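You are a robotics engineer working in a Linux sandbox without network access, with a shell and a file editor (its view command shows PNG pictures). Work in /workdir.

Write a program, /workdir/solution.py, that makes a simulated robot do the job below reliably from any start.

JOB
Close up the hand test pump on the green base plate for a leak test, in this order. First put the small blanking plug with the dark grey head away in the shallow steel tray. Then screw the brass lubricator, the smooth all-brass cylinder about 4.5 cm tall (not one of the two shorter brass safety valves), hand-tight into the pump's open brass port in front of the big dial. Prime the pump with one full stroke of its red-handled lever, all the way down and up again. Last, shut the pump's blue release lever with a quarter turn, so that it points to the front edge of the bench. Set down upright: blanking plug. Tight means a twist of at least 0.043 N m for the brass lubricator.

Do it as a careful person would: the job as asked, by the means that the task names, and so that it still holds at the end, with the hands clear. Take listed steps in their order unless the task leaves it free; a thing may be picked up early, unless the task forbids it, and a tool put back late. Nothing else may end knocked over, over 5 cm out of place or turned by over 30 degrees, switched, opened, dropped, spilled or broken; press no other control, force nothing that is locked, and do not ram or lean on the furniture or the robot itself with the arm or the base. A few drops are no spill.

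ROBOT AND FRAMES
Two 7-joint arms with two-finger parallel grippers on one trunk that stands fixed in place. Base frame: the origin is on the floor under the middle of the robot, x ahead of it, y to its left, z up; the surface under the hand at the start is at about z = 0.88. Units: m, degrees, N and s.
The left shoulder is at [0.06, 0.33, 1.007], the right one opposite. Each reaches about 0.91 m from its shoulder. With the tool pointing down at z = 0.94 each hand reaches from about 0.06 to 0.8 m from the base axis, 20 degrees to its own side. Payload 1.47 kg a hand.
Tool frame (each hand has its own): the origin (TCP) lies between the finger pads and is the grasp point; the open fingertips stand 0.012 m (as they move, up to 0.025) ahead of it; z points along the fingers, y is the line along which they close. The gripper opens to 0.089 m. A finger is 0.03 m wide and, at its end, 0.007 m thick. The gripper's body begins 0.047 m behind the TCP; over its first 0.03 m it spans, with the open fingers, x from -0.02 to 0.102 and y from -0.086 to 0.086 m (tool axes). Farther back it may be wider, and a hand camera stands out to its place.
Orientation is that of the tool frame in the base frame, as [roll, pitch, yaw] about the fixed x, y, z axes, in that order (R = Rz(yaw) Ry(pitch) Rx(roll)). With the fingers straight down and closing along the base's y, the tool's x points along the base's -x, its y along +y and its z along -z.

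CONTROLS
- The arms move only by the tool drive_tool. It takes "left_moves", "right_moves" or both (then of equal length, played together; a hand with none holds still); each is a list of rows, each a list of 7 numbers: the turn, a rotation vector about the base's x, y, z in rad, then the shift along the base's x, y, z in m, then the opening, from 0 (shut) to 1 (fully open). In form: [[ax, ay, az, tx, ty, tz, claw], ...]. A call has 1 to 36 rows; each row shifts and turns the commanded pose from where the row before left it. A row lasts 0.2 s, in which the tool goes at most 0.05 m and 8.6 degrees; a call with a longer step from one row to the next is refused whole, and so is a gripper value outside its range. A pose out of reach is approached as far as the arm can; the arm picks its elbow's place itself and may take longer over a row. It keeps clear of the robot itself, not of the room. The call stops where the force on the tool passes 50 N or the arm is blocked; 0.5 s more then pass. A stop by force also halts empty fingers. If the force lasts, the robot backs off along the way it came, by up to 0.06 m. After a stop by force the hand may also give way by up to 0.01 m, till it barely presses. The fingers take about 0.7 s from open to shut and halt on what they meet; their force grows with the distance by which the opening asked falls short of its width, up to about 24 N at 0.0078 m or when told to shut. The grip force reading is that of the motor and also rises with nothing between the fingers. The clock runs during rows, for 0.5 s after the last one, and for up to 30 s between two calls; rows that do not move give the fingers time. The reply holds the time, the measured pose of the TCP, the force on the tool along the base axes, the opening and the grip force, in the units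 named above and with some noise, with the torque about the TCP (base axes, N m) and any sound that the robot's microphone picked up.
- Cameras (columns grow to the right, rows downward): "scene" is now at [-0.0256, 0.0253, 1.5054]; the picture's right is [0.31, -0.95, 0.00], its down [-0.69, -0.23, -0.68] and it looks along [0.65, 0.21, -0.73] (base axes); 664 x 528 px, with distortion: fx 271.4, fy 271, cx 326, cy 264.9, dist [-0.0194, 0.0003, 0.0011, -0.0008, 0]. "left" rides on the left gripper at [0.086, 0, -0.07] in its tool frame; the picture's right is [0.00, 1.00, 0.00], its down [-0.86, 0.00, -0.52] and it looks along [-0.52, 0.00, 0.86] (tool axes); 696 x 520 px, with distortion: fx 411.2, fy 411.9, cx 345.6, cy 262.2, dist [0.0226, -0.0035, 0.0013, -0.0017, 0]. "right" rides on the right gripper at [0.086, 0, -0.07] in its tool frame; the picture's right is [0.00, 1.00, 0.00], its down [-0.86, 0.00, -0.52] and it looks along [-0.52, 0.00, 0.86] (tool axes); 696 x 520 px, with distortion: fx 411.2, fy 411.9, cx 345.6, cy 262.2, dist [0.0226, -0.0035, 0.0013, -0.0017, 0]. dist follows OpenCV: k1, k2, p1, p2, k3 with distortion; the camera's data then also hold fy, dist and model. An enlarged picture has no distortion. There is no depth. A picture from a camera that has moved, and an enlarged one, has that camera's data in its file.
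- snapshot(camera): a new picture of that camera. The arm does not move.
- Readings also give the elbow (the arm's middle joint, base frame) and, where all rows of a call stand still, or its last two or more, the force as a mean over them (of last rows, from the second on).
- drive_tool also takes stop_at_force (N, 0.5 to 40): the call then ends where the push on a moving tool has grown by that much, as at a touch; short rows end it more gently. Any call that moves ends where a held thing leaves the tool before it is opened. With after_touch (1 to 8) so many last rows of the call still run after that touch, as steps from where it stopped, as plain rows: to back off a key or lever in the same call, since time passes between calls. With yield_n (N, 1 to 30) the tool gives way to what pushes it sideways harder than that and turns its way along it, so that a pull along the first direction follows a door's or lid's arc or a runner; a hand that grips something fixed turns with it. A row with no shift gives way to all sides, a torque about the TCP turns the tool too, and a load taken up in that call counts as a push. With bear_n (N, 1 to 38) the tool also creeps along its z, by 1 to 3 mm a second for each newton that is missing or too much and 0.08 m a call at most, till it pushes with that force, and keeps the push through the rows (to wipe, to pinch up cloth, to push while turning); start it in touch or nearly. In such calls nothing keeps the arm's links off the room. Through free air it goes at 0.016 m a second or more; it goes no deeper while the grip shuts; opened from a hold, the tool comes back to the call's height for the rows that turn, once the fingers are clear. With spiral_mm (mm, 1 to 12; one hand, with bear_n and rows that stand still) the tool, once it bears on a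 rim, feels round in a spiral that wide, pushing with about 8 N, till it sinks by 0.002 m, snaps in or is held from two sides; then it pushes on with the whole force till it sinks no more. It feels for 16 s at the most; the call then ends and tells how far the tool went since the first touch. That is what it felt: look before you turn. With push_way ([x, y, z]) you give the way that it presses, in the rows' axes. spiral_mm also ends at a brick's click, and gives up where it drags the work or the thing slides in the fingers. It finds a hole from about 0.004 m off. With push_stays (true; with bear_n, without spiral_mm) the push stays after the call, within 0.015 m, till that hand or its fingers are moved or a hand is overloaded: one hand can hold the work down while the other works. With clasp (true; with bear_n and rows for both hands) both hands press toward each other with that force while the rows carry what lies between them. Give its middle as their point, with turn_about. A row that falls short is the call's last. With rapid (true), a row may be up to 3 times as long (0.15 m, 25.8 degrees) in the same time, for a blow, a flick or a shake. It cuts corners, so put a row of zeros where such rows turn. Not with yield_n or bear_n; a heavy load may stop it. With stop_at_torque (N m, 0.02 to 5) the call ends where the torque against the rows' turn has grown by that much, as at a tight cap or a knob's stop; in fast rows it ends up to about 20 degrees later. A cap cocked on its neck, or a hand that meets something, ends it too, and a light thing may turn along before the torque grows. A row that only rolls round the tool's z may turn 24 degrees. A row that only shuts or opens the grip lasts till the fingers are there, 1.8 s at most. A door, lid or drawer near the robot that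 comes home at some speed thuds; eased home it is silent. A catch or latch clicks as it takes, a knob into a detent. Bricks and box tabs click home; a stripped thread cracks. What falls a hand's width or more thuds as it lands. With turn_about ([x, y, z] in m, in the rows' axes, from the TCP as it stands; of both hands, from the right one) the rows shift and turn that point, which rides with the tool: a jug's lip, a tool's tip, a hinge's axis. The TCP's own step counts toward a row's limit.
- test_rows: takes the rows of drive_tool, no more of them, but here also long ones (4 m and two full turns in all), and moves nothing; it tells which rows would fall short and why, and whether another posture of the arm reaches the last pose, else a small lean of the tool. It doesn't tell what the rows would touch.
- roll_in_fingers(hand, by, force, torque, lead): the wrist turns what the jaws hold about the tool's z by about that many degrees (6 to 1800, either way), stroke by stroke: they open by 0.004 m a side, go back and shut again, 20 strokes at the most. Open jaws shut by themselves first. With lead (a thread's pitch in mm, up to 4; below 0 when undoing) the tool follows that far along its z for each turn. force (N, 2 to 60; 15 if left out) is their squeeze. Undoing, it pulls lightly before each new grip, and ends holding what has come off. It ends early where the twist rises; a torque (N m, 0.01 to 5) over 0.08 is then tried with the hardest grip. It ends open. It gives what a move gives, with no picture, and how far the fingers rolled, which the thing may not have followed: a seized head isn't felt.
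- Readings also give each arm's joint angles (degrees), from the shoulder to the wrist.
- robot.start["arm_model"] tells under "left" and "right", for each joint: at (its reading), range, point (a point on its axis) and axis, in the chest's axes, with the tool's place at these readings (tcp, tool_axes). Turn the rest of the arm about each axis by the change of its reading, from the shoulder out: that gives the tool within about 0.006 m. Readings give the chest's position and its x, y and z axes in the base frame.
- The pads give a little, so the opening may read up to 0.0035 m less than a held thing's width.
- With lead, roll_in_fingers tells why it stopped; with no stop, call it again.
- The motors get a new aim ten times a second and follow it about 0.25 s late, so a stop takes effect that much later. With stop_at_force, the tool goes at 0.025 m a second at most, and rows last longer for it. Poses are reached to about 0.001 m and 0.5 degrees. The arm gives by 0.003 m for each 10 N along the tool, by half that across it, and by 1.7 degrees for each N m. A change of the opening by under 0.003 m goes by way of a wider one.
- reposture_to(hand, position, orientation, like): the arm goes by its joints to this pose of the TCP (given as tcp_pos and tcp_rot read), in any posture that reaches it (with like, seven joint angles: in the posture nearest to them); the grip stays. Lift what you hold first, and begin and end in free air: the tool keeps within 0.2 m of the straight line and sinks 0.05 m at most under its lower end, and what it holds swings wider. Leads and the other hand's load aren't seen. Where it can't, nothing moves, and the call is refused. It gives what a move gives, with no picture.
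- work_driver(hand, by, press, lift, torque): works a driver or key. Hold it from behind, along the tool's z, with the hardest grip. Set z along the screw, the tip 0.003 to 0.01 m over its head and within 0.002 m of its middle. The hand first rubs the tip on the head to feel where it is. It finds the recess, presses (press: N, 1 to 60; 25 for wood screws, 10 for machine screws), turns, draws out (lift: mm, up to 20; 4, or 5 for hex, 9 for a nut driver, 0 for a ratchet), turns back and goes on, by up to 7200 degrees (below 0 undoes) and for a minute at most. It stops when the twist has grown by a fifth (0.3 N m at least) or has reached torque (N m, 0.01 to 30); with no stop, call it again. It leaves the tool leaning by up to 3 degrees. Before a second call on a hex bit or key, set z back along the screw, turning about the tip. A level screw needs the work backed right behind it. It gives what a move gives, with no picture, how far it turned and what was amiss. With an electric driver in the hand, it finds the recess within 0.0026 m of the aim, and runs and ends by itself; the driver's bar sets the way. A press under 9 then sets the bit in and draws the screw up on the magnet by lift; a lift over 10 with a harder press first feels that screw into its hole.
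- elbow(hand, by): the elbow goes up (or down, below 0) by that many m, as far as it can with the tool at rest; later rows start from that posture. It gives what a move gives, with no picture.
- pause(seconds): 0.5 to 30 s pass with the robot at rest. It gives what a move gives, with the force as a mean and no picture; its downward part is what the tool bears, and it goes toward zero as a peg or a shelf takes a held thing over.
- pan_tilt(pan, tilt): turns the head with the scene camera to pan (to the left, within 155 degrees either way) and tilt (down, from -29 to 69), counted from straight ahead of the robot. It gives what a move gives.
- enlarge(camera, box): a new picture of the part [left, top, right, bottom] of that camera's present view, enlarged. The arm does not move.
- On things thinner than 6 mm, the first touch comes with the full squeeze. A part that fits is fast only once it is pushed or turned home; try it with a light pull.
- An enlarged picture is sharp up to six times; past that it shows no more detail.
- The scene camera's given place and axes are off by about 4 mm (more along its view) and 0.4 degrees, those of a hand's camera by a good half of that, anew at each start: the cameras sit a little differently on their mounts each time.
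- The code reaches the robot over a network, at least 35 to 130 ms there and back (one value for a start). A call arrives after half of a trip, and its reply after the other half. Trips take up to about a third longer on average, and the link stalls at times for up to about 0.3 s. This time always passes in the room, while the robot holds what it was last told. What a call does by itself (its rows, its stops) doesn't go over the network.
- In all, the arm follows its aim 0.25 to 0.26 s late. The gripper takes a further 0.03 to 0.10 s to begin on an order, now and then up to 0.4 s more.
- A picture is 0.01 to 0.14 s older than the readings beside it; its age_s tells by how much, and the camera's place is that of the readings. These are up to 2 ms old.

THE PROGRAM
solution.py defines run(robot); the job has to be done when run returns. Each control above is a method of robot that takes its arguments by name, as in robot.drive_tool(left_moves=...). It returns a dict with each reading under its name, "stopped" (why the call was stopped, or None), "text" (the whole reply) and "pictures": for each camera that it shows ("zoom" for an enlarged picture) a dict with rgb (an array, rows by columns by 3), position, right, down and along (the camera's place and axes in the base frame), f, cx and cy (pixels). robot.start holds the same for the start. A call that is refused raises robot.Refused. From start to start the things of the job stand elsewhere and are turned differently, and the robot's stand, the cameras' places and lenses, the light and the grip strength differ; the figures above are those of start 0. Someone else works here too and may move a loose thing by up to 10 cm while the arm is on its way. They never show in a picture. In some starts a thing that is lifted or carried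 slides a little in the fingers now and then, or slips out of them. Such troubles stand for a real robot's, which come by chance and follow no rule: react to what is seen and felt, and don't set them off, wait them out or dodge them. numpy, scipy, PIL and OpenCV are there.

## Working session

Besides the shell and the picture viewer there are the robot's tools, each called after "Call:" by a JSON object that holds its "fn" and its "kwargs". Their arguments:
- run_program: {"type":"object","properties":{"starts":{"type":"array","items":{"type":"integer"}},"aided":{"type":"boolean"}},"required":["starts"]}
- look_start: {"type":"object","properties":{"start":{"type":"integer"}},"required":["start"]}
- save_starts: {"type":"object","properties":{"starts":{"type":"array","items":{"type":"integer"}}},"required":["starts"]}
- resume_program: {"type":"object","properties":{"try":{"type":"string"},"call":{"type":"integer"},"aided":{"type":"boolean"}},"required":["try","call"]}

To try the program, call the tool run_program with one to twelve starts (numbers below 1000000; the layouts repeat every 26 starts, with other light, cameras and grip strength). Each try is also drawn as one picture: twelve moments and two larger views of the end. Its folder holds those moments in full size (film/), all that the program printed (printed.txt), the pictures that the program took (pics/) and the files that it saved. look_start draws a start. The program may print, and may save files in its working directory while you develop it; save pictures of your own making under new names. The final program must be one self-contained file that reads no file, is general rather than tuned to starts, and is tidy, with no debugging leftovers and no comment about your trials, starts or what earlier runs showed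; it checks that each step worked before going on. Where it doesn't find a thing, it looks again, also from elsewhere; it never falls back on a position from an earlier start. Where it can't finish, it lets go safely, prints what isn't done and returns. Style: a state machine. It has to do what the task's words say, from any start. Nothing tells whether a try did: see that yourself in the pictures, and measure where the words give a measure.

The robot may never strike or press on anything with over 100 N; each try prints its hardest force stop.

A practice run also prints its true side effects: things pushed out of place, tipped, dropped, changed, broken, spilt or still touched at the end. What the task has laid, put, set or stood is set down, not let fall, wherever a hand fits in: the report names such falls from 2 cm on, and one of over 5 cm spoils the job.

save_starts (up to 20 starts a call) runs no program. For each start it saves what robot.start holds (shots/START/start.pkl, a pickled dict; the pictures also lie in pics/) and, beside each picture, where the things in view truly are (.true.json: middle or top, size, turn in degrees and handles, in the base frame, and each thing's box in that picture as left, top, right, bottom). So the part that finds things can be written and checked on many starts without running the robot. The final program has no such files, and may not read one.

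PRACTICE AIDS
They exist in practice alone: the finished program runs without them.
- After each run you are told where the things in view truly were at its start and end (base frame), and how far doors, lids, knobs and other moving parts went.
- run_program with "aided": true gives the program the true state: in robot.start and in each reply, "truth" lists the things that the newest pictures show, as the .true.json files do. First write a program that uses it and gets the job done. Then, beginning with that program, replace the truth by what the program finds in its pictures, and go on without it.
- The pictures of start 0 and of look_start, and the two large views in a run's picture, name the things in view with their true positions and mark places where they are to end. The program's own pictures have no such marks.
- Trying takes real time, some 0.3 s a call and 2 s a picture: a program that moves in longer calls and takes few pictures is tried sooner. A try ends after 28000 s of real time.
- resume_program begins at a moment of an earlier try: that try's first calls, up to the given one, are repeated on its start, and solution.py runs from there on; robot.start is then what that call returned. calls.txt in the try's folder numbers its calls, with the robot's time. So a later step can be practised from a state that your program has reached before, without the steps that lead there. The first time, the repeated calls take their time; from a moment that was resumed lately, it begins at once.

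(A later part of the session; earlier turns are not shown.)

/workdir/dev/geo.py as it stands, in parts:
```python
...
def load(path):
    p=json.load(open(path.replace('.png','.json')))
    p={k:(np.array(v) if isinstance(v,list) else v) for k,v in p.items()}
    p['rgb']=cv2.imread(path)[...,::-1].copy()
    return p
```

```bash
cd /workdir; for f in src/f_arm.py; do echo "#### $f"; cat $f; done; cat dev/trace.py dev/drop.py dev/quick.py dev/short.sh
```

```text
#### src/f_arm.py
# --------------------------------------------------------------------------- arms

class Setback(Exception):
    """A step did not work and has to be tried again."""


class Slipped(Setback):
    """The part has left the fingers."""


class GiveUp(Exception):
    """The job cannot be finished."""


class Arm:
    """One arm with its gripper and camera. `held` is the shape in the fingers, `hold` its pose there."""

    SIGHT_FROM, SIGHT_ALONG = np.array([0.086, 0.0, -0.07]), np.array([-0.52, 0.0, 0.86])

    def __init__(self, robot, side):
        self.robot, self.side, self.sign = robot, side, 1 if side == "left" else -1
        self.shoulder = np.array([0.06, 0.33 * self.sign, 1.007])
        self.read(robot.start)
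        self.aim, self.aim_gap = (self.position, self.rotation), FULL_GAP
        self.first_pose, self.mount = self.aim, np.zeros(6)
        self.held = self.hold = None
        self.depth_error = 0.0  # how much too far off the camera saw the held part before it was gripped

    def read(self, reply):
        self.position = np.array(reply[f"{self.side}_tcp_pos"])
        self.rotation = Rotation.from_euler("xyz", reply[f"{self.side}_tcp_rot"], degrees=True)
        self.gap = reply[f"{self.side}_finger_gap"]
        self.twist = reply[f"{self.side}_torque"][2]
        self.elbow = reply[f"{self.side}_elbow"][2]
        self.wrist = reply[f"{self.side}_joint angles"][6]

    @property
    def stance(self):
        """The commanded pose, with its yaw counted as the wrist is wound."""
        position, rotation = self.aim
        x, y, z = rotation.as_matrix().T
        near = self.outward(position) + self.sign * (self.wrist + 180)
        return Stance(position, near + wrapped(bearing(y) - 90 - near), float(np.degrees(np.arctan2(x[2], -z[2]))))

    @property
    def part(self):
        """Where the held part is."""
        return self.hold.moved(self.rotation, self.position)

    @property
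    def upright_pitch(self):
        """The pitch of the hand that stands the held part up; None if the hand cannot do that."""
        x, y, z = self.hold.axis
        pitch = float(np.degrees(np.arctan2(x, -z)))
        return pitch if abs(y) < 0.12 and LOW_PITCH - 8 < pitch < HIGH_PITCH + 10 else None

    def outward(self, point):
        return bearing(point - self.shoulder)

    def winding(self, stance):
        """How far the wrist is wound from its stop, where the camera faces the shoulder."""
        return (self.sign * (stance.yaw - self.outward(stance.position)) + 10) % 360 - 10

    def yaws(self, point):
        """Turns of the hand at a place, the easiest first."""
        return [self.outward(point) + self.sign * winding
                for winding in (45, 25, 65, 90, 115, 140, 165, 190, 215, 240, 270, 300, 330)]

    def spans(self, stance):
        """Whether the arm is neither stretched nor folded up in this stance."""
        fingers = stance.rotation.apply(UP)
        flange = stance.position - 0.247 * fingers - self.shoulder
        along = flange @ fingers
        span = np.hypot(along, np.linalg.norm(flange - along * fingers) - 0.076)
        return span < 0.635 and np.linalg.norm(flange) > 0.205 and np.hypot(*flange[:2]) > 0.12

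    def reaches(self, stance):
        slack = 8 + abs(stance.pitch) / 2
        return self.spans(stance) and slack <= self.winding(stance) <= 360 - slack

    def in_span(self, stance):
        """The stance, moved towards or away from the shoulder as far as the arm needs."""
        out = heading(self.outward(stance.position))
        moved = (stance.shifted(way * by * out) for by in np.arange(0, 0.2, 0.005) for way in (-1, 1))
        return next(filter(self.spans, moved), stance)

    def outline(self, gap=None):
        """Points all over the hand and what it holds, in the tool frame."""
        hand = hand_points(self.gap if gap is None else gap)
        return np.concatenate([hand, part_points(self.held, self.hold)]) if self.held else hand

    # ----- moving

    def drive(self, rows, **options):
        """Run rows of turn, shift and opening, and tell whether the arm stopped early."""
        rows = np.array(rows, float)
        reply = self.robot.drive_tool(**{f"{self.side}_moves": rows.tolist()}, **options)
        self.read(reply)
        stopped = bool(reply["stopped"]) or any("out of reach" in name for name in reply)
        for row in rows:
            self.aim = self.aim[0] + row[3:6], Rotation.from_rotvec(row[:3]) * self.aim[1]
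        if stopped or "bear_n" in options:
            self.aim = self.position, self.rotation
        if self.held and self.gap < 0.012:
            raise Slipped(f"the {self.held.name} slipped out of the fingers")
        return stopped

    def follow(self, stances, **options):
        """Go through the stances, and tell whether the arm stopped early."""
        rows, (position, rotation) = [], self.aim
        for stance in stances:
            turn, shift = (stance.rotation * rotation.inv()).as_rotvec(), stance.position - position
            pieces = int(max(np.linalg.norm(turn) / 0.145, np.linalg.norm(shift) / 0.049)) + 1
            rows += [[*turn / pieces, *shift / pieces, self.aim_gap / FULL_GAP]] * pieces
            position, rotation = stance.position, stance.rotation
        return any(self.drive(rows[first:first + 36], **options) for first in range(0, len(rows), 36))

    def path(self, start, goal, step, bulge=0.0):
        """Stances from start to goal on an arc round the shoulder, bent sideways by `bulge`."""
        ends = np.array([[apart(end.position, self.shoulder), self.outward(end.position), end.position[2],
                          end.yaw, end.pitch] for end in (start, goal)])
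        out, swing, rise, yaw, pitch = ends[1] - ends[0]
        length = np.linalg.norm([out, np.radians(swing) * ends[:, 0].max(), rise]) + 3 * abs(bulge)
        count = int(np.ceil(max(length / step, np.hypot(yaw, pitch) / (5 if self.held else 7.5), 1)))
        aside = bulge * heading(bearing(goal.position - start.position) + 90)
        return [Stance(at_height(self.shoulder + out * heading(swing) + aside * np.sin(np.pi * row / count), z), *turn)
                for row, (out, swing, z, *turn) in enumerate(np.linspace(*ends, count + 1))][1:]

    def towards(self, goal, step):
        """The short way from here to a goal nearby."""
        start = self.stance
        return self.path(start, Stance(goal.position, start.yaw + wrapped(goal.yaw - start.yaw), goal.pitch), step)

    def go(self, stances, within):
        """Follow stances through free air, then correct the last until it is reached `within`."""
        goal = stances[-1]
        for _ in range(4):
            stopped = self.follow(stances)
            off = np.linalg.norm(self.position - goal.position)
            if stopped or off > 0.03:
                raise Setback(f"the {self.side} hand did not get to its place")
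            position, rotation = self.aim
            askew = (self.rotation * rotation.inv()).as_rotvec()
            if off < within and np.linalg.norm(askew) < 0.006 + 5 * within:
                return
            gain = 1.0 if off > 0.004 else 0.6
            self.aim = position + gain * (self.position - position), Rotation.from_rotvec(gain * askew) * rotation
            stances = self.towards(goal, 0.01)

    def move(self, goal, within=0.003):
        self.go(self.towards(goal, 0.012), within)

    def rise(self, by):
        self.move(self.in_span(self.stance.shifted(UP * by)))

    def lift_elbow(self):
        if self.elbow < 1.17:
            self.read(self.robot.elbow(hand=self.side, by=0.2))

    def travel(self, goal, blocks, within=0.003):
        """Up, across and down to the goal. A held part stays low and goes round things if it can."""
        start, points = self.stance, self.outline()
        goal = Stance(goal.position, self.outward(goal.position) + self.sign * self.winding(goal), goal.pitch)
        step, ground = (0.014, BENCH_Z + 0.022) if self.held else (0.04, BENCH_Z + 0.075)
        blocks = blocks + [Block(Frame(self.shoulder, 0), (0, 0), 2.0, ground)]
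        for z, bulge in product(np.arange(ground + 0.035, 1.2, 0.008), (0, 0.04, -0.04, 0.08, -0.08)):
            up, over = start.not_below(z), goal.not_below(z)
            if clearance(points, [self.in_span(up), self.in_span(over)], blocks) < 0.008:
                continue
            way = [self.in_span(stance) for stance in self.path(up, over, step, bulge)]
            if clearance(points, way, blocks) >= 0.008:
                lift = self.path(start, up, step) if z > start.position[2] else []
                self.go([*map(self.in_span, lift), *way, *map(self.in_span, self.path(over, goal, step / 2))], within)
                return self.lift_elbow()
        raise Setback(f"there is no clear way for the {self.side} hand")

    def feel(self, goal, force, step=MM):
        """Move slowly towards the goal, and tell whether the hand met something on the way."""
        return self.follow(self.towards(goal, step), stop_at_force=force)

    def set_gap(self, *gaps):
        """Ask for these finger gaps, one after the other."""
        self.aim_gap = gaps[-1]
        self.drive([[0] * 6 + [gap / FULL_GAP] for gap in gaps])

    def grip(self, width):
        """Shut gently on something of this width, and tell whether it is in the fingers."""
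        self.set_gap(*np.arange(min(self.aim_gap - 0.0035, width + 0.007), width - 0.005, -0.0035), 0, 0)
        return min(width - 0.0045, 0.019) < self.gap < width + 0.0045

    def let_go(self):
        self.held = self.hold = None
        self.set_gap(*np.clip(self.gap + np.array([-3, 1, 5, 10, 16]) * MM, 0, FULL_GAP))

    def mean_twist(self):
        readings = []
        for _ in range(4):
            self.set_gap(self.aim_gap)
            readings.append(self.twist)
        return float(np.mean(readings))

    # ----- looking

    def facing(self, place, distance, yaw, pitch=0.0):
        """The stance in which the camera looks at a place from this distance."""
        return Stance.bringing(self.SIGHT_FROM + distance * self.SIGHT_ALONG, place, yaw, pitch)

    def picture(self):
        return self.robot.snapshot(camera=self.side)["pictures"][self.side]

    def look(self):
        return View(self.picture(), self.mount)

    def zoom(self, place, half):
        """An enlarged view that reaches `half` to either side of a place."""
        position, rotation = self.first_pose
        at_first = position + (rotation * self.rotation.inv()).apply(place - self.position)
        box = View(self.robot.start["pictures"][self.side], self.mount).box(at_first, half)
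        return View(self.robot.enlarge(camera=self.side, box=box)["pictures"]["zoom"], self.mount)

    def see_hold(self):
        """Measure how the held part sits in the fingers, in case it has slid; False if it isn't seen."""
        before, waist = self.part, self.held.waist
        middle = before.point(waist)
        view = self.zoom(middle, 0.04)
        leans = [self.rotation.apply([0, np.radians(lean), 0]) for lean in (0, -5, 5, -10, 10, -16, 16)]
        axes = Rotation.from_rotvec(leans).apply(before.axis)
        slides = self.rotation.apply(lattice(np.arange(-9, 10), [-1, 0, 1], np.arange(-7, 13)) * MM)
        level, *leant = best_shift(view, self.held, [Pose(middle - waist * axis, axis) for axis in axes], slides)
        starts = [before, level] + sorted(leant, key=lambda pose: -pose.score)[:2]
        seen = max((refine(view, self.held, start) for start in starts),
                   key=lambda pose: pose.score - 0.4 * np.linalg.norm(pose.axis - before.axis))
        if seen.score > 0.35:
            self.take(self.held, Pose(seen.foot - self.depth_error * unit(middle - view.eye), seen.axis, seen.score))
        return seen.score > 0.35

    def take(self, shape, part):
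        """Note that the fingers hold a part that is now at this pose."""
        back = self.rotation.inv()
        self.held, self.hold = shape, part.moved(back, -back.apply(self.position))




# ======================= development tracing (not in the final file)
import time as _time, json as _json
_log = open('trace.txt', 'w', buffering=1)
def _fmt(x):
    if isinstance(x, Pose): return 'Pose(%s t%.0f h%.0f s%.2f)' % (np.round(x.foot, 4).tolist(), x.tilt, bearing(x.axis), x.score)
    if isinstance(x, Frame): return 'Frame(%s y%.1f s%.2f)' % (np.round(x.origin, 4).tolist(), x.yaw, x.score)
    if isinstance(x, Stance): return 'St(%s y%.0f p%.1f)' % (np.round(x.position, 4).tolist(), x.yaw, x.pitch)
    if isinstance(x, Grasp): return 'Grasp(%s w%.3f rank %.1f)' % (_fmt(x.stance), x.width, x.rank)
    if isinstance(x, (list, tuple)): return '[' + ', '.join(map(_fmt, x[:3])) + ']'
    if isinstance(x, np.ndarray): return str(np.round(x, 4).tolist())
    if isinstance(x, float): return '%.3f' % x
    if callable(x): return getattr(x, '__name__', '?')
    return str(x)[:70]
def _wrap(owner, name, tag='  '):
    f = owner[name] if isinstance(owner, dict) else getattr(owner, name)
    def g(*a, **k):
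        if tag == '': _log.write('== %s  call %d t %.0f\n' % (name, _S['n'], _S['t']))
        r = f(*a, **k)
        if tag: _log.write('%s%s -> %s\n' % (tag, name, _fmt(r)))
        return r
    g.__name__ = name
    owner.__setitem__(name, g) if isinstance(owner, dict) else setattr(owner, name, g)
_S = dict(n=0, t=0, truth={})
for _n in 'find_pump find_tray spot refine with_colours fit_mount pump_yaw lever_angle release_angle'.split(): _wrap(globals(), _n)
for _n in 'survey calibrate locate_port locate_tray find_part pick set_aside nudge straddle put_in_tray insert screw prime shut_release stand_down'.split(): _wrap(Job, _n, '')
for _n in 'inspect best_grasp free_spot aside_stance tighten swing_lever take_hold'.split(): _wrap(Job, _n)
for _n in 'mean_twist'.split(): _wrap(Arm, _n)
_see = Arm.see_hold
def _see_hold(self):
    b = self.hold; ok = _see(self); a = self.hold; c = self.part.point(self.held.length / 2 + 0.0003); t = _S.get('now', {}).get('blanking plug' if self.held is PLUG else 'brass lubricator')
    _log.write('  HOLD %s slid %s lean %.1f->%.1f s%.2f tilt %.1f | truth err %s tilt %s\n' % (self.held.name[:5], np.round((a.point(self.held.waist) - b.point(self.held.waist)) * 1000, 1).tolist(), np.degrees(np.arctan2(b.axis[0], -b.axis[2])), self.upright_pitch or 0, a.score, self.part.tilt, t and np.round((c - t[0]) * 1000, 1).tolist(), t and t[1]))
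    return ok
Arm.see_hold = _see_hold
class _Robot:
    def __init__(self, robot): self._r, self.start, self.Refused = robot, robot.start, robot.Refused
    def __getattr__(self, name):
        def call(**k):
            o = getattr(self._r, name)(**k); _S['n'] += 1; _S['t'] = o.get('t', _S['t'])
            if name == 'drive_tool':
                h = 'left' if 'left_moves' in k else 'right'
                opts = {a: b for a, b in k.items() if 'moves' not in a}
                _log.write('      #%d %s n%d %s p%s r%s g%.4f F%s J%s el%.2f %s %s %s\n' % (_S['n'], h[0], len(k[h + '_moves']), opts or '', o[h + '_tcp_pos'], o[h + '_tcp_rot'], o[h + '_finger_gap'], o[h + '_wrist_force'],
                    np.round(o[h + '_joint angles']).astype(int).tolist(), o[h + '_elbow'][2], ('STOP ' + o['stopped'][:75]) if o['stopped'] else '', o.get('heard', ''), ['REACH ' + str(o[a]) for a in o if 'out of reach' in a] or ''))
            else: _log.write('    #%d %s %s %s\n' % (_S['n'], name, k, (o['left_elbow'], o['left_tcp_pos'], o['stopped']) if name == 'elbow' else ''))
            for t in o.get('truth', []):
                if t['name'] in ('blanking plug', 'brass lubricator', 'steel parts tray', 'pump lever', 'release lever') and 'centre' in t:
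                    v = (t['centre'], t.get('tilt'), t.get('now'))
                    _S.setdefault('now', {})[t['name']] = v
                    old = _S['truth'].get(t['name'])
                    if old is None or np.abs(np.subtract(old[0], v[0])).max() > 0.0015 or abs((old[1] or 0) - (v[1] or 0)) > 1:
                        _S['truth'][t['name']] = v; _log.write('    TRUTH %s %s\n' % (t['name'], v))
            return o
        return call
_run, _print = run, print
def print(*a):
    _print(*a); _log.write('>> ' + ' '.join(map(str, a)) + '\n')
def run(robot):
    _run(_Robot(robot)); _print('calls', _S['n'], 't', _S['t'])

# ======================= development: forced drops
_rng = np.random.default_rng()
_drops = dict(PLUG=1, LUB=1)
_follow = Arm.follow
_FRAC = (0.55, 1.0)
def _dropping(self, stances, **o):
    key = self.held and ('PLUG' if self.held is PLUG else 'LUB')
    if key and _drops[key] and len(stances) > 8 and not o and abs(self.stance.pitch) < 30:
        _drops[key] -= 1
        k = int(len(stances) * _rng.uniform(*_FRAC))
        _follow(self, stances[:max(k, 2)])
        ax = heading(_rng.uniform(0, 360)) * np.radians(_rng.uniform(4, 8))
        _log.write('   FORCED DROP at %d/%d %s\n' % (k, len(stances), np.round(self.position, 3)))
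        rows = [[*ax, 0, 0, 0.004, 0]] * 3 + [[0] * 6 + [0.5]] * 2 + [[*-ax, 0, 0, -0.004, 0.5]] * 3 + [[0] * 7]
        return self.drive(rows)
    return _follow(self, stances, **o)
Arm.follow = _dropping

# ======================= development: stop after the lubricator is in the port
def _quick(self):
    _log.write('== screw (quick) call %d\n' % _S['n'])
    self.left.set_gap(0.035); self.left.move(self.stroke()[0], within=0.0012)
    self.placed = self.left.grip(0.024); self.left.set_gap(0.04); self.left.rise(0.06)
    del self.agenda[1:]
    return self.find_part
Job.screw = _quick
#!/bin/bash
# short view of traces
for d in "$@"; do echo "#### $d"; grep -E '^(>>|== (nudge|straddle|set_aside|insert|put|screw|stand)|  (HOLD|tighten|inspect|best_grasp)|   FORCED)|REACH|elbow|spiral|TRUTH (blank|brass|steel)|STOP.*(blocked|passed|50)' $d/trace.txt | sed -E 's/^ +//; s/blanking //; s/brass lubricator/lub/; s/, None\)//' | cut -c1-150; done
```

```bash
cd /workdir; sed -n 1,290p src/g_job.py
```

```text
# --------------------------------------------------------------------------- the job

PARKED = {"left": Stance(np.array([0.25, 0.44, 1.22]), 70), "right": Stance(np.array([0.3, -0.33, 1.25]), -25)}
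TIGHT = 0.12  # N m, well above the least twist that counts as tight
MOST_VISITS = 30


class Job:
    """The state machine. Each state does one thing, checks it, and returns the next state."""

    def __init__(self, robot):
        self.robot = robot
        self.left, self.right = Arm(robot, "left"), Arm(robot, "right")
        self.agenda = [("blanking plug stood in the tray", PLUG, self.survey),
                       ("lubricator screwed in hand-tight", LUBRICATOR, self.find_part),
                       ("pump primed with one full stroke", None, self.prime),
                       ("release lever shut", None, self.shut_release),
                       ("blanking plug seen in the tray at the end", PLUG, self.locate_tray)]
        self.scene = self.pump = self.tray = self.clutter = self.grasp = None
        self.known = {}  # where each part was last seen
        self.placed = False  # whether the part last handled was set down in the tray, or tightened
        self.misses, self.doubted, self.tried_tips, self.failed_spots = 0, [], [], []

    @property
    def shape(self):
        return self.agenda[0][1]

    def run(self):
        state, visits = self.agenda[0][2], Counter()
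        while state:
            visits[len(self.agenda), state] += 1
            if visits[len(self.agenda), state] > MOST_VISITS:
                raise GiveUp("too many attempts have failed")
            try:
                state = state()
            except Slipped as slip:
                print(f"Setback: {slip}.")
                self.known[self.shape] = Pose(at_height(self.left.position, BENCH_Z), UP)
                self.left.held, state = None, self.find_part
            except Setback as setback:
                print(f"Setback: {setback}.")

    def step_done(self):
        print(f"Done: {self.agenda.pop(0)[0]}.")
        return self.agenda[0][2] if self.agenda else None

    def stand_down(self):
        """Put down whatever is still held, and take both hands clear."""
        for hand in (self.right, self.left):
            with suppress(Setback, self.robot.Refused):
                if hand.held:
                    hand.feel(hand.stance.shifted(-0.15 * UP), 2.5, 2 * MM)
            with suppress(Setback, self.robot.Refused):
                if hand.aim_gap == 0:
                    hand.let_go()
                self.park(hand)

    # ----- getting about and looking

    def blocks(self, without=None):
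        """Everything known to be in the way."""
        fixed = (pump_blocks(self.pump) if self.pump else []) + (tray_blocks(self.tray) if self.tray else [])
        parts = [part_block(shape, pose) for shape, pose in self.known.items() if shape is not without]
        return fixed + parts + ([self.clutter] if self.clutter else [])

    def travel(self, hand, goal, within=0.003):
        hand.travel(goal, self.blocks(without=hand.held), within)

    def park(self, hand):
        if np.linalg.norm(hand.position - PARKED[hand.side].position) > 0.01:
            self.travel(hand, PARKED[hand.side], within=0.01)

    def face(self, place, distance):
        """Point the left camera at a place, from another side after each miss; False if it can't be."""
        hand, blocks, points = self.left, self.blocks(), hand_points(FULL_GAP)
        yaws = np.roll(hand.yaws(place), -3 * self.misses)
        for farther, pitch, yaw in product((0, 0.04, 0.08, 0.14), (0, -15), yaws):
            stance = hand.facing(place, distance + farther, yaw, pitch)
            if hand.reaches(stance) and clearance(points, [stance], blocks) > 0.015:
                self.travel(hand, stance, within=0.006)
                if hand.aim_gap < FULL_GAP:
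                    hand.set_gap(FULL_GAP)
                return True
        return False

    def hand_views(self, places=None, distance=0.38):
        """Wide views from the left hand, of these places or else of all the bench in its reach."""
        if places is None:
            places = [self.left.shoulder + out * heading(swing)
                      for out, swing in ((0.55, -35), (0.3, -55), (0.3, -5), (0.3, 45), (0.6, 10))]
        for place in places:
            if self.face(at_height(place, BENCH_Z), distance):
                yield self.left.look()

    def head_views(self):
        """Enlarged views from the head of the bench in the left hand's reach."""
        self.park(self.left)
        for out, swing in ((0.22, 20), (0.42, -35)):
            box = self.scene.box(at_height(self.left.shoulder + out * heading(swing), BENCH_Z), 0.3)
            yield View(self.robot.enlarge(camera="scene", box=box)["pictures"]["zoom"])

    def in_reach(self, places):
        return np.linalg.norm((places - self.left.shoulder)[:, :2], axis=1) < 0.76

    def free_spot(self, near):
        """A place with bare bench all round it, in easy reach of the left hand."""
        below = at_height(self.left.shoulder, BENCH_Z)
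        places = below + lattice(np.arange(0, 0.6, 0.005), np.arange(-0.6, 0.45, 0.005), [0])
        room = np.min([block.distance(places) for block in self.blocks(without=self.left.held) + self.failed_spots], 0)
        awkward = np.maximum(np.abs(np.linalg.norm(places - below, axis=1) - 0.37) - 0.08, 0)
        return places[np.argmin(awkward + 0.12 * np.linalg.norm(places - near, axis=1) - np.minimum(room, 0.1))]

    def avoid_spot(self, place):
        self.failed_spots.append(Block(Frame(place, 0), (0, 0), 0, BENCH_Z))

    # ----- finding things

    def survey(self):
        """Take the hands out of the way, and see from the head roughly where things are."""
        self.park(self.right)
        self.park(self.left)
        self.robot.pan_tilt(pan=15, tilt=55)
        self.scene = View(self.robot.snapshot(camera="scene")["pictures"]["scene"])
        pump, tray = find_pump(self.scene, WORK_AREA, 0.35), find_tray(self.scene, WORK_AREA, 0.4)
        self.pump, self.tray = pump if pump.score > 0.08 else None, tray if tray.score > 0.25 else None

        def wanted(places):
            return self.in_reach(places) & (pump_blocks(pump)[0].distance(places) > 0.02)

        for view, shape in product(self.head_views(), (PLUG, LUBRICATOR)):
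            for pose in spot(view, shape, wanted, [UP])[:1]:
                if pose.score > (self.known[shape].score if shape in self.known else 0.3):
                    self.known[shape] = pose
        self.clutter = Clutter(self.scene, self.blocks())
        return self.calibrate

    def calibrate(self):
        """Find how the left camera sits on its mount."""
        patch, pictures = self.free_spot(PARKED["left"].position), []
        for distance, winding in ((0.19, 200), (0.29, 115), (0.19, 35)):
            self.travel(self.left, self.left.facing(patch, distance, self.left.outward(patch) + winding), within=0.006)
            pictures.append(self.left.picture())
        mount = fit_mount(pictures, patch)
        if mount is None and len(self.failed_spots) < 2:
            self.avoid_spot(patch)
            raise Setback("the bench shows too little pattern there")
        self.left.mount = np.zeros(6) if mount is None else mount
        return self.locate_port

    def locate_port(self):
        shifts = lattice(np.arange(-28, 29), np.arange(-28, 29), [0]) * MM
        for view in chain([self.scene], self.hand_views()):
            pump = find_pump(view, WORK_AREA, 0.35)
            if pump.score < 0.08:
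                continue
            self.pump = pump
            self.travel(self.left, self.left.facing(pump.origin, 0.24, pump.yaw + 5))
            guess = Pose(pump.origin - PORT.length * UP, UP)
            close = self.left.zoom(pump.origin, 0.055)
            port = refine(close, PORT, next(best_shift(close, PORT, [guess], shifts)), slide_only=True)
            if port.score > 0.5:
                pump.origin = port.point(PORT.length)
                return self.locate_tray if self.shape is PLUG else self.find_part
        raise GiveUp("the pump's open port was not found")

    def locate_tray(self):
        last = [self.tray] if self.tray else []
        for lead in chain(last, (find_tray(view, WORK_AREA, 0.4) for view in self.hand_views())):
            if lead.score > 0.25 and self.face(lead.origin, 0.28):
                tray = find_tray(self.left.look(), lead.origin, 0.13)
                if tray.score > 0.45:
                    self.tray = tray
                    return self.find_part
        self.miss("steel tray")

    def miss(self, name):
        """Search again from other sides, but not for ever."""
        self.misses += 1
        self.doubted.clear()
        if self.misses > 3:
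            raise GiveUp(f"the {name} was not found where the hand can get at it")
        raise Setback(f"the {name} is not to be seen from here")

    def find_part(self):
        """Follow up leads until a close look confirms one, and choose what to do with the part there."""
        for lead in self.leads():
            part = self.inspect(lead)
            if part and sum(apart(part.foot, place) < 0.01 for place in self.doubted) < 2:
                self.known[self.shape] = part
                if self.at_home(part) and self.placed:
                    return self.step_done()
                return self.straddle if self.at_home(part) and self.shape is LUBRICATOR else self.pick
        self.miss(self.shape.name)

    def at_home(self, part):
        """Whether the plug stands upright on the tray's floor, or the lubricator upright in the port."""
        if self.shape is PLUG:
            inside = (np.abs(self.tray.local(part.foot)) < TRAY_SIZE / 2 - TRAY_WALL).all()
            return part.tilt < 8 and inside and part.foot[2] < TRAY_FLOOR_Z + 0.008
        return part.tilt < 8 and apart(part.foot, self.pump.origin) < 0.005 and part.foot[2] < PORT_TOP_Z - 0.002

    def leads(self):
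        """Rough poses worth a close look, the nearest and cheapest first."""
        last, half = self.known.get(self.shape), self.shape.length / 2
        if last and last.score:
            yield last
        solid, followed = [block for block in pump_blocks(self.pump) if block.top > PLATE_Z], []

        def promise(pose):
            taken = any(block.distance(pose.point(half)) < 0.003 for block in solid)
            return pose.score - 0.2 * taken - (0.6 * apart(pose.point(half), last.foot) if last else 0)

        def fresh(pose):
            return pose.score > 0.24 and all(apart(pose.point(half), place) > 0.02 for place in followed)

        nearby = self.hand_views([last.foot] if last else [], 0.3)
        for view in chain(nearby, self.head_views(), self.hand_views()):
            poses = sorted(spot(view, self.shape, self.in_reach, ANY_WAY), key=promise, reverse=True)
            for pose in islice(filter(fresh, poses), 2):
                followed.append(pose.point(half))
                yield pose

    def inspect(self, lead):
        """The part's exact pose from a close look at a lead, or None if it isn't there."""
        shape, half = self.shape, self.shape.length / 2
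        if not self.face(lead.point(half), 0.18):
            return None
        view = self.left.zoom(lead.point(half), 0.05)
        rough = spot(view, shape, self.in_reach, ANY_WAY)[:3]
        starts = [lead] + [pose for pose in rough if pose.score > max(0.15, 0.6 * rough[0].score)]
        poses = [with_colours(view, shape, refine(view, shape, pose)) for pose in starts]
        poses = [pose for pose in poses if pose.score > 0.45 and -0.006 < shape.lowest(pose) - BENCH_Z < 0.032]
        if not poses:
            return None
        part = max(poses, key=lambda pose: pose.score)
        middle = part.point(half)
        if not 8 < part.tilt < 172:
            axis = UP * np.sign(part.axis[2])
            part = Pose(middle - half * axis, axis, part.score)
        ground = max([BENCH_Z] + [block.top for block in self.blocks()
                                  if block.top <= PLATE_Z and block.distance(at_height(middle, 0)) <= 0])
        if shape.lowest(part) < ground + 0.004:
            sight = middle - view.eye
            part.foot = part.foot + sight * (ground - shape.lowest(part)) / sight[2]
        return part

    # ----- handling the parts

    def obstacles(self, ground):
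        """What stands up from the ground on which the part is to be handled."""
        return [block for block in self.blocks(without=self.shape) if block.top > ground + 0.002]

    def best_grasp(self, part):
        """The grasp in reach that is of a good kind, has room and is unlike those that failed; or None."""
        hand, blocks = self.left, self.obstacles(self.shape.lowest(part))
        best, least = None, np.inf
        for grasp in sorted(grasps(self.shape, part, hand.yaws(part.foot)), key=lambda grasp: grasp.rank):
            stance = grasp.stance
            cost = grasp.rank + 1.5 * sum(min(apart(tip, tried) for tip in grasp.fingertips) < 0.012
                                          for tried in self.tried_tips)
            if cost >= least or not (hand.reaches(stance) and hand.reaches(stance.shifted(0.05 * UP))):
                continue
            room = clearance(hand_points(grasp.gap), [stance], blocks)
            cost += max(0.01 - room, 0) / 0.004
            if part.tilt < 10 and not self.home_stance(stance.rotation.inv().apply(part.foot - stance.position),
                                                       grasp.end):
                cost += 3
            if room > -0.004 and cost < least:
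                best, least = grasp, cost
        return best

    def pick(self):
        hand, shape, part = self.left, self.shape, self.known[self.shape]
        grasp = self.grasp = self.best_grasp(part)
        if grasp is None:
            print(f"Setback: the hand cannot get at the {shape.name}.")
            self.doubted += [part.foot] * 2
            return self.find_part
        self.tried_tips += list(grasp.fingertips)
        hand.set_gap(grasp.gap)
        self.travel(hand, grasp.stance.shifted(0.05 * UP), within=0.0015)
        if not grasp.width:
            return self.nudge
        if hand.feel(grasp.stance, 4, 0.004):
            print(f"Setback: the fingers met something on their way to the {shape.name}.")
        elif self.take_hold(part):
            self.placed, self.misses, self.doubted, self.tried_tips = False, 0, [], []
            return self.route()
        else:
            print(f"Setback: the {shape.name} was not where the fingers expected it.")
```

```bash
cd /workdir; sed -n 290,570p src/g_job.py
```

```text
            print(f"Setback: the {shape.name} was not where the fingers expected it.")
            self.doubted.append(part.foot)
        hand.rise(0.05)
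        return self.find_part

    def take_hold(self, part):
        """See that the part is between the fingers, grip it, and tell whether they have it."""
        hand, middle = self.left, part.point(self.shape.length / 2)
        hand.move(self.grasp.stance, within=0.001)
        view = hand.zoom(middle, 0.04)
        seen = refine(view, self.shape, part)
        error = seen.point(self.shape.length / 2) - middle
        if seen.score < 0.3 or np.linalg.norm(error) > 0.005:
            return False
        if not hand.grip(self.grasp.width):
            hand.set_gap(self.grasp.gap)
            return False
        hand.take(self.shape, part)
        hand.depth_error = error @ unit(middle - view.eye)
        return True

    def nudge(self):
        """Roll a wedged part towards open ground under the shut fingertips."""
        hand, part, crown = self.left, self.known[self.shape], self.grasp.stance
        points, blocks = part_points(self.shape, part), self.obstacles(self.shape.lowest(part))
        bare = unit(at_height(self.free_spot(part.foot) - part.foot, 0))

        def room(way):
            return sum(min(block.distance(points + 0.012 * way).min(), 0.02) for block in blocks) + 0.002 * way @ bare

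        if hand.feel(crown.shifted(-0.005 * UP), 2.5, 0.0015) and hand.position[2] < crown.position[2] + 0.004:
            way = max(map(heading, range(0, 360, 20)), key=room)
            hand.drive([[0, 0, 0, *(0.002 * way), 0]] * 11, bear_n=4)
        hand.rise(0.05)
        return self.find_part

    def route(self):
        """Choose where the held part goes: to its place if it can be stood there, else to bare bench."""
        if not self.delivery():
            return self.set_aside
        return self.put_in_tray if self.shape is PLUG else self.insert

    def roomy(self, stances):
        """Those of the stances that the left hand reaches and can open in."""
        hand, points, blocks = self.left, hand_points(2 * self.shape.radius + 0.016), self.obstacles(TRAY_FLOOR_Z)
        return (stance for stance in stances if hand.reaches(stance) and hand.reaches(stance.shifted(0.035 * UP))
                and clearance(points, [stance], blocks) > 0.008)

    def home_stance(self, foot_in_tool, pitch):
        """A stance that stands the plug near the tray's middle, or holds the lubricator over the port; or None."""
        if self.shape is PLUG:
            feet = [self.tray.place(along, 0, TRAY_FLOOR_Z) for along in (0, 0.015, -0.015, 0.03, -0.03)]
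            yaws = self.left.yaws(feet[0])
        else:
            feet, yaws = [self.pump.origin + 0.006 * UP], self.pump.yaw + np.arange(5, 230, 20)
        return next(self.roomy(Stance.bringing(foot_in_tool, foot, yaw, pitch) for foot in feet for yaw in yaws), None)

    def delivery(self):
        """The home stance for the part as it is held now, or None."""
        pitch = self.left.upright_pitch
        return None if pitch is None else self.home_stance(self.left.hold.foot, pitch)

    def aside_stance(self, place):
        """A stance that stands the held part at a place, or else lays it so that it can be stood up."""
        hand, shape, pitch = self.left, self.shape, self.left.upright_pitch

        def put(yaw):
            stance = Stance.bringing(hand.hold.point(shape.length / 2), place, yaw,
                                     self.grasp.end if pitch is None else pitch)
            return stance.shifted(UP * (BENCH_Z - shape.lowest(hand.hold.moved(stance.rotation, stance.position))))

        def handy(stance):
            ways = grasps(shape, hand.hold.moved(stance.rotation, stance.position), hand.yaws(place))
            return any(self.roomy(grasp.stance for grasp in islice(ways, 2)))

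        stances = list(self.roomy(map(put, hand.yaws(place))))
        if not stances:
            self.avoid_spot(place)
            raise Setback(f"there is no room to put the {shape.name} down there")
        return next(filter(handy, stances), stances[0])

    def set_down(self, stance, slack):
        """Lower the held part until it touches; let go, and say so, only if that is at the right height."""
        hand = self.left
        hand.move(stance.shifted(0.03 * UP), within=0.002)
        touched = hand.feel(stance.shifted(0.007 * UP), 2.5, 0.003) or hand.feel(stance.shifted(-slack * UP), 2.5)
        if not touched or hand.position[2] > stance.position[2] + slack:
            print(f"Setback: the {self.shape.name} did not touch down where it should.")
            hand.rise(0.02)
            return False
        self.known[self.shape] = hand.part
        hand.let_go()
        hand.rise(0.05)
        return True

    def set_aside(self):
        """Put the held part down on bare bench, to be taken anew."""
        place = self.free_spot(self.left.position)
        self.travel(self.left, self.aside_stance(place).shifted(0.03 * UP))
        if self.left.upright_pitch is not None:
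            self.left.see_hold()
        if not self.set_down(self.aside_stance(place), 0.012):
            self.avoid_spot(place)
            return self.set_aside
        return self.locate_tray if self.shape is PLUG else self.locate_port

    def put_in_tray(self):
        hand = self.left
        self.travel(hand, self.delivery().shifted(0.03 * UP))
        tray = find_tray(hand.look(), self.tray.origin, 0.12)
        if tray.score > 0.4 and apart(tray.origin, self.tray.origin) > 0.012:
            print("Setback: the tray is not where it was.")
            self.tray = tray
            return self.route()
        stance = hand.see_hold() and self.delivery()
        if not stance:
            return self.set_aside
        self.travel(hand, stance.shifted(0.03 * UP))
        self.placed = self.set_down(stance, 0.007)
        return self.locate_tray if self.placed else self.set_aside

    # ----- the port

    def insert(self):
        """Stand the lubricator in the port, feeling round for the hole if it meets the rim."""
        hand = self.left
        self.travel(hand, self.delivery().shifted(0.006 * UP))
        over = hand.see_hold() and self.delivery()
        if not over:
            return self.set_aside
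        hand.move(over, within=0.0007)
        hand.feel(over.shifted(-0.015 * UP), 3)
        if hand.part.foot[2] > PORT_TOP_Z - 0.0035:
            hand.drive([[0] * 7] * 3, bear_n=5, spiral_mm=6, push_way=[0, 0, -1])
        if hand.part.foot[2] > PORT_TOP_Z - 0.0025 or apart(hand.part.foot, self.pump.origin) > 0.005:
            print("Setback: the lubricator did not go into the port.")
            hand.rise(0.015)
            return self.set_aside
        hand.let_go()
        self.known[LUBRICATOR] = Pose(at_height(self.pump.origin, PORT_SEAT_Z), UP, 1.0)
        if abs(over.pitch) < 15 and abs(over.yaw - self.pump.yaw) < 30:
            return self.screw
        hand.rise(0.05)
        return self.straddle

    def stroke(self):
        """The stances of one turning stroke, within the room that the dial and the wrist leave."""
        centre = at_height(self.pump.origin, PORT_SEAT_Z + LUBRICATOR.length - MM)
        first, last = self.pump.yaw + 26, max(self.pump.yaw - 20, self.left.outward(centre) + 12)
        return [Stance(centre, yaw) for yaw in np.linspace(first, last, 12)]

    def straddle(self):
        """Bring the open fingers down from above round the lubricator in the port."""
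        hand, start = self.left, self.stroke()[0]
        hand.set_gap(2 * LUBRICATOR.radius + 0.016)
        self.travel(hand, start.shifted(0.05 * UP), within=0.0015)
        if not hand.feel(start, 4, 0.004):
            return self.screw
        print("Setback: the fingers met something on their way to the lubricator.")
        hand.rise(0.05)
        return self.find_part

    def screw(self):
        """Turn the lubricator in, stroke by stroke, until it is tight."""
        hand, width, stroke = self.left, 2 * LUBRICATOR.radius, self.stroke()
        snug, after = False, self.pick
        for _ in range(32):
            hand.set_gap(width + 0.011)
            hand.move(stroke[0], within=0.0012)
            if self.placed or not hand.grip(width):
                after = self.find_part
                break
            if snug:
                self.placed, snug = self.tighten(stroke[0]), False
            else:
                snug = hand.follow(stroke[1:], stop_at_torque=0.1)
        if not self.placed:
            print("Setback: the lubricator has not come tight.")
        hand.set_gap(width + 0.016)
        hand.rise(0.06)
        return after

    def tighten(self, start):
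        """Turn on in small steps, and tell whether the twist has come up to hand-tight."""
        hand = self.left
        rest = hand.mean_twist()
        for turn in range(2, 22, 2):
            hand.follow([Stance(start.position, start.yaw - turn)])
            twist = hand.mean_twist() - rest
            if twist > TIGHT:
                return True
        return twist > 0.7 * TIGHT

    # ----- the levers

    def see_from_right(self, measure, place, distance):
        """Measure a lever in the right camera's picture, looking from another side if need be."""
        hand = self.right
        self.park(self.left)
        for turn, farther in ((0, 0), (-25, 0.04), (-50, 0.08)):
            self.travel(hand, hand.facing(place, distance + farther, self.pump.yaw + turn), within=0.006)
            hand.set_gap(0.07)
            view = hand.look()
            angle = measure(view, self.pump)
            if angle is not None:
                return view, angle
        raise GiveUp("a lever of the pump was not found")

    def on_handle(self, angle):
        return Stance(on_lever(self.pump, angle, 0.183, 0.0075), self.pump.yaw, 5 - angle)

    def swing_lever(self, end):
        """Move the gripped pump lever to one of its ends, and tell whether its stop was felt there."""
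        hand = self.right
        start = 5 - hand.stance.pitch
        way = np.sign(end - LEVER_TRAVEL / 2)
        if way * (end - start) > 6 and hand.follow(
                [self.on_handle(angle) for angle in np.arange(start + 2 * way, end - 3 * way, 2 * way)]):
            return False
        slowly = np.arange(5 - hand.stance.pitch + way / 2, end + 7 * way, way / 2)
        stopped = hand.follow([self.on_handle(angle) for angle in slowly], stop_at_force=8)
        return stopped and way * (5 - hand.stance.pitch - end) > -1.5 and hand.gap > 0.018

    def prime(self):
        """Take the red handle, and work the lever all the way down and up again."""
        hand, above = self.right, on_lever(self.pump, 0, 0.19)
        view, angle = self.see_from_right(lever_angle, above, 0.2)
        self.pump.yaw = pump_yaw(view, self.pump)
        grasp = self.on_handle(angle if angle > 4 else 0)
        hand.set_gap(0.05)
        hand.move(grasp.shifted(0.05 * UP), within=0.0015)
        worked = not hand.feel(grasp, 6, 0.004) and hand.grip(0.0235) and all(
            self.swing_lever(end) for end in [0] * (angle > 4) + [LEVER_TRAVEL, 0])
        hand.let_go()
        hand.rise(0.05)
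        if not worked or self.see_from_right(lever_angle, above, 0.2)[1] > 4:
            raise Setback("the pump lever did not make its full stroke")
        return self.step_done()

    def behind_blade(self, angle):
        """The stance in which the shut fingertips touch the blue lever when it is at this angle."""
        yaw = self.pump.yaw
        touch = (0.055 - 0.013 * angle / 90) * heading(yaw + 180 + angle) + 0.0065 * heading(yaw + 270 + angle)
        corner = FINGER_HALF_WIDTH * heading(yaw) - 0.007 * heading(yaw + 90)
        return Stance(self.pump.place(*RELEASE_PIVOT) + touch + corner + 0.013 * UP, yaw)

    def shut_release(self):
        """Push the blue lever round to its stop, until it is seen pointing to the front."""
        hand = self.right
        angle = self.see_from_right(release_angle, self.pump.place(-0.025, -0.2, RELEASE_PIVOT[2]), 0.19)[1]
        if angle < 3:
            self.park(hand)
            return self.step_done()
        start = self.behind_blade(angle + 18)
        hand.set_gap(0)
        hand.move(start.shifted(0.035 * UP), within=0.0015)
        if not hand.feel(start, 6, 0.004):
            hand.follow([self.behind_blade(at) for at in np.arange(angle + 15, 20, -3)])
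            hand.follow([self.behind_blade(at) for at in np.arange(20, -12, -1)], stop_at_force=6)
            hand.move(hand.stance.shifted(0.008 * heading(self.pump.yaw - 90)))
        hand.rise(0.05)
        return self.shut_release


def run(robot):
    job = Job(robot)
    try:
        job.run()
    except (GiveUp, robot.Refused) as reason:
        print(f"Stopping: {reason}.")
    finally:
        job.stand_down()
        for step, _, _ in job.agenda:
            print(f"Not done: {step}.")
```

```bash
cd /workdir; cat runs/015_start2/printed.txt | tail -8; grep -E '#[0-9]+ (l|elbow)' runs/015_start2/trace.txt | sed -E 's/ g0\.[0-9]+ F\[[^]]*\]//; s/^ +//' | cut -c1-190 | head -70; python3 - <<'E'
import pickle
s=pickle.load(open('shots/0/start.pkl','rb'))
import pprint; pprint.pprint(s['arm_model']['left'],width=200)
E
```

```text
right_joint angles: [32.7, -35.1, -15.5, 97.3, -9.9, 116.7, -139.7]
right_elbow: [-0.0399, -0.4111, 1.2763]
left joints allow a turn about the tool's z of: [30.0, -320.0]
chest position: [-0.0001, -0.0002, 1.0068]
chest axes: [[1.0, -0.0001, 0.0001], [0.0001, 1.0, 0.0], [-0.0001, 0.0, 1.0]]
head pan, tilt: [14.9, 55.0] ['stopped', 'text', 't', 'left_tcp_pos', 'left_tcp_rot', 'left_wrist_force', 'left_torque', 'left_finger_gap', 'left_finger_force', 'left_joint angles', 'left_elbow', 'left hand out of reach, approached as far as the arm can', 'right_tcp_pos', 'right_tcp_rot', 'right_wrist_force', 'right_torque', 'right_finger_gap', 'right_finger_force', 'right_joint angles', 'right_elbow', "left joints allow a turn about the tool's z of", 'chest position', 'chest axes', 'head pan, tilt', 'truth', 'pictures']
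[0.5064, 0.3018, 1.0983]
calls 117 t 210.8
#2 l n11  p[0.2483, 0.4396, 1.2201] r[180.0, -0.1, -110.1] J[18, -45, -20, 106, -15, 116, -113] el1.25   
#7 l n24  p[0.3079, 0.5239, 0.974] r[-179.9, 0.1, 57.5] J[-32, -31, -5, 144, -3, 67, 22] el1.29   
#9 l n14  p[0.3575, 0.4852, 1.0601] r[-179.8, 0.1, -27.0] J[-10, -29, -13, 128, -7, 80, -48] el1.28   
#11 l n12  p[0.2965, 0.5027, 0.9738] r[-179.9, -0.2, -107.2] J[2, -43, -31, 147, -22, 73, -123] el1.25   
#13 l n22  p[0.5462, 0.0039, 1.0466] r[-179.9, 0.1, -174.8] J[40, 22, -8, 75, 3, 83, -143] el1.26   
#15 l n7  p[0.5287, 0.1921, 1.0707] r[-179.9, 0.0, -146.3] J[32, 2, -16, 98, 0, 80, -130] el1.30   
#17 l n15  p[0.3931, -0.1389, 0.9831] r[179.8, 0.2, 170.9] J[55, 20, 0, 88, 0, 72, -134] el1.26   
#19 l n4  p[0.3934, -0.0688, 0.9826] r[179.9, 0.0, 175.6] J[52, 9, -1, 103, 0, 68, -134] el1.29   
#21 l n4  p[0.3932, 0.0008, 0.9824] r[179.9, 0.0, -178.9] J[48, -1, -3, 115, 0, 66, -134] el1.30   
#23 l n4  p[0.3938, 0.0702, 0.9833] r[180.0, 0.1, -172.5] J[44, -10, -6, 124, -1, 65, -134] el1.31   
#25 l n4  p[0.3945, 0.1373, 0.9834] r[-180.0, 0.2, -164.3] J[43, -17, -12, 131, -4, 65, -131] el1.30   
#27 l n12  p[0.467, 0.4829, 0.9829] r[179.9, -0.2, -113.5] J[18, -9, -36, 122, -6, 65, -130] el1.30   
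#29 l n31  p[0.4841, -0.1601, 1.0063] r[-179.9, 15.1, -159.5] J[60, 33, -10, 68, -10, 75, -105] el1.23   
#31 l n4  p[0.4822, -0.0754, 1.006] r[-179.9, 15.1, -174.9] J[55, 14, -8, 96, -12, 61, -123] el1.28   
#33 l n36  p[0.5564, 0.0244, 1.0656] r[-179.7, 15.2, 55.6] J[52, 29, -40, 68, 33, 94, 71] el1.24   
#34 l n5  p[0.5566, 0.0248, 0.9779] r[-179.8, 15.2, 55.6] J[55, 28, -39, 84, 33, 80, 67] el1.24   
#36 l n32  p[0.5326, 0.0696, 0.983] r[179.8, 0.1, -163.5] J[37, 13, -9, 98, 2, 69, -136] el1.28   
#38 l n4  p[0.5325, 0.1388, 0.9829] r[180.0, 0.2, -156.5] J[33, 7, -12, 106, 1, 67, -136] el1.29   
#40 l n4  p[0.5333, 0.2072, 0.9829] r[179.9, 0.0, -149.2] J[29, 3, -15, 111, 1, 66, -135] el1.30   
#42 l n4  p[0.5347, 0.2765, 0.9832] r[179.8, 0.1, -141.0] J[24, 1, -18, 113, 0, 66, -135] el1.30   
#44 l n6  p[0.5352, 0.4141, 0.9838] r[-180.0, 0.1, -124.6] J[15, 2, -26, 112, 1, 66, -135] el1.30   
#46 l n4  p[0.5367, 0.4833, 0.9823] r[-180.0, 0.2, -116.7] J[10, 6, -29, 108, 3, 67, -137] el1.29   
#48 l n6  p[0.5372, 0.6231, 0.9836] r[-179.9, 0.2, -103.1] J[1, 21, -39, 93, 13, 71, -144] el1.27   
#50 l n4  p[0.5396, 0.6928, 0.9818] r[-179.9, -0.1, -97.6] J[-10, 30, -38, 80, 19, 76, -146] el1.24   
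#52 l n30  p[0.4789, -0.1504, 1.0739] r[179.9, 15.0, -175.8] J[64, 28, -16, 66, -5, 78, -125] el1.24   
#54 l n36  p[0.5465, 0.0066, 1.102] r[-179.9, 15.4, 84.1] J[70, 27, -60, 74, 38, 89, 98] el1.26   
#55 l n8  p[0.5746, 0.0098, 1.034] r[-179.9, 15.1, 113.5] J[79, 30, -66, 88, 40, 72, 121] el1.25   
#57 l n4  p[0.5959, 0.0242, 1.0165] r[179.9, 0.1, 118.8] J[65, 43, -62, 67, 37, 89, 130] el1.20   
#59 l n36  p[0.5969, 0.0659, 0.9927] r[-179.9, 0.2, -145.8] J[44, 26, -23, 80, 10, 76, -126] el1.25   
#60 l n3  p[0.6036, 0.0668, 0.9832] r[180.0, 0.2, -160.8] J[41, 28, -20, 79, 9, 75, -140] el1.25   
#62 l n4  p[0.604, 0.1356, 0.9817] r[179.9, 0.0, -154.4] J[40, 22, -25, 88, 10, 72, -141] el1.26   
#64 l n4  p[0.604, 0.2053, 0.9835] r[-179.8, 0.0, -147.6] J[36, 18, -27, 93, 9, 70, -140] el1.27   
#66 l n4  p[0.6046, 0.2748, 0.9836] r[-179.9, 0.1, -140.5] J[31, 16, -29, 96, 8, 70, -140] el1.27   
#68 l n6  p[0.6058, 0.4144, 0.9846] r[-180.0, 0.0, -126.0] J[22, 18, -36, 94, 11, 71, -142] el1.27   
#70 l n4  p[0.6072, 0.483, 0.9828] r[179.9, 0.1, -119.1] J[17, 23, -40, 90, 15, 72, -144] el1.26   
#72 l n8  p[0.6078, 0.6937, 0.9829] r[-180.0, 0.0, -101.5] J[-14, 46, -38, 55, 27, 86, -146] el1.18   
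#74 l n6  p[0.6068, 0.7404, 0.979] r[179.9, 15.1, -96.5] J[-6, 44, -46, 67, 21, 68, -142] el1.19   
#76 l n31  p[0.6227, 0.0459, 1.0774] r[-180.0, 15.2, 116.8] J[68, 41, -75, 72, 53, 87, 118] el1.22   
#78 l n7  p[0.6798, 0.0571, 1.0075] r[180.0, 15.1, 91.6] J[45, 51, -59, 53, 57, 92, 94] el1.17   
#79 elbow {'hand': 'left', 'by': 0.2} ([0.2698, 0.2283, 1.1935], [0.6799, 0.0574, 1.0075], None)
#81 l n4  p[0.6767, 0.0982, 0.9806] r[-179.9, 15.1, 96.9] J[33, 36, -26, 70, 30, 74, 101] el1.22   
#83 l n33  p[0.674, 0.1341, 0.9857] r[-179.9, 0.0, -132.7] J[14, 37, 5, 62, -3, 81, -113] el1.21   
#85 l n4  p[0.6745, 0.2056, 0.9858] r[180.0, 0.1, -146.5] J[7, 32, 7, 70, -4, 78, -133] el1.23   
#87 l n4  p[0.6753, 0.2752, 0.9869] r[-179.7, 0.0, -140.2] J[1, 30, 5, 74, -2, 77, -134] el1.23   
#89 l n6  p[0.6767, 0.4141, 0.9847] r[-179.8, 0.1, -127.5] J[-9, 31, 1, 72, 0, 77, -135] el1.23   
#91 l n8  p[0.6694, 0.6024, 0.9796] r[179.9, 15.0, -109.8] J[-14, 32, -10, 74, -7, 64, -129] el1.23   
#93 l n5  p[0.6723, 0.6704, 0.9803] r[179.9, 15.0, -104.7] J[-20, 42, -11, 60, -5, 70, -130] el1.19   
#95 l n34  p[0.6955, 0.1382, 1.034] r[-179.8, 15.2, 129.0] J[39, 34, -39, 70, 33, 74, 129] el1.23   
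#97 l n36  p[0.7231, 0.1252, 1.0103] r[179.7, 15.1, -136.0] J[22, 46, -1, 46, -13, 82, -113] el1.18   
#98 l n4  p[0.7248, 0.1249, 0.98] r[-180.0, 15.0, -150.6] J[19, 40, 2, 62, -14, 69, -126] el1.20   
#100 l n5  p[0.7265, 0.1931, 0.9826] r[-179.9, 15.2, -145.0] J[14, 35, 1, 69, -13, 67, -125] el1.22   
#102 l n5  p[0.7278, 0.2607, 0.9804] r[179.9, 14.9, -139.6] J[12, 33, -3, 72, -11, 65, -127] el1.23   
#104 l n7  p[0.7328, 0.397, 0.9806] r[-180.0, 15.1, -127.9] J[2, 34, -6, 71, -9, 66, -128] el1.22   
#106 l n15  p[0.2305, 0.3584, 1.0049] r[-179.9, 0.1, -130.4] J[1, -66, -6, 156, -6, 90, -132] el1.17   
#107 l n1  p[0.2302, 0.3608, 1.0003] r[-179.8, 0.0, -129.9] J[0, -67, -7, 157, -6, 90, -132] el1.17   
#108 l n7  p[0.2495, 0.3108, 0.9696] r[180.0, 35.1, -133.8] J[14, -88, 30, 173, -2, 78, -114] el1.06   
#109 elbow {'hand': 'left', 'by': 0.2} ([-0.1535, 0.5031, 1.1196], [0.2497, 0.3111, 0.9696], None)
#110 elbow {'hand': 'left', 'by': 0.3} ([-0.1185, 0.5348, 1.1271], [0.2495, 0.3109, 0.9697], None)
#111 l n15  p[0.32, 0.2516, 0.9889] r[179.8, -55.1, -154.9] J[97, -40, -86, 120, 1, 104, -128] el1.24   
#112 elbow {'hand': 'left', 'by': 0.3} ([0.12, 0.386, 1.2933], [0.3204, 0.252, 0.9889], None)
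#113 l n2  p[0.3202, 0.2519, 0.9888] r[179.8, -55.0, -154.8] J[98, -12, -96, 120, 14, 107, -150] el1.29   
#114 l n12  p[0.6691, 0.3029, 1.0993] r[-180.0, 0.0, -154.8] J[157, -42, -122, 47, -36, 104, -138] el1.20   
#115 l n6  p[0.6878, 0.3028, 1.0985] r[-180.0, -0.1, -155.0] J[174, -52, -134, 21, -38, 112, -145] el1.16   ['REACH row 1 (row 1: joint 1 at its end (1 is at the shoulder); short by 0.012 m 
#116 l n6  p[0.5064, 0.3018, 1.0983] r[179.8, 0.1, -155.0] J[104, -45, -67, 99, -41, 100, -118] el1.23   
#117 l n11  p[0.2512, 0.4398, 1.2199] r[-179.9, -0.3, -109.9] J[55, -57, -26, 104, -28, 127, -88] el1.21   
{'at': [45.02, -15.73, -11.87, 81.36, -3.5, 114.01, -147.85],
 'axis': [[0.0, 0.0, -1.0], [0.7074, 0.7069, 0.0], [0.1916, -0.1917, -0.9626], [0.5523, 0.8318, -0.0557], [-0.7733, 0.4863, -0.4068], [0.5323, 0.8466, 0.0], [0.0, 0.0, 1.0]],
 'point': [[0.06, 0.33, 0.0], [0.06, 0.33, 0.0], [0.0039, 0.3862, 0.282], [0.0465, 0.3588, 0.296], [0.2872, 0.213, 0.506], [0.2872, 0.213, 0.506], [0.3515, 0.1726, 0.409]],
 'range': [[-175.0, 175.0], [-116.0, 118.0], [-175.0, 175.0], [-3.0, 181.0], [-175.0, 175.0], [-95.0, 178.0], [-175.0, 175.0]],
 'slides': [False, False, False, False, False, False, False],
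 'tcp': [0.3515, 0.1726, 0.2592],
 'tool_axes': [[-1.0, 0.0002, 0.0], [0.0002, 1.0, 0.0], [0.0, 0.0, -1.0]]}
```

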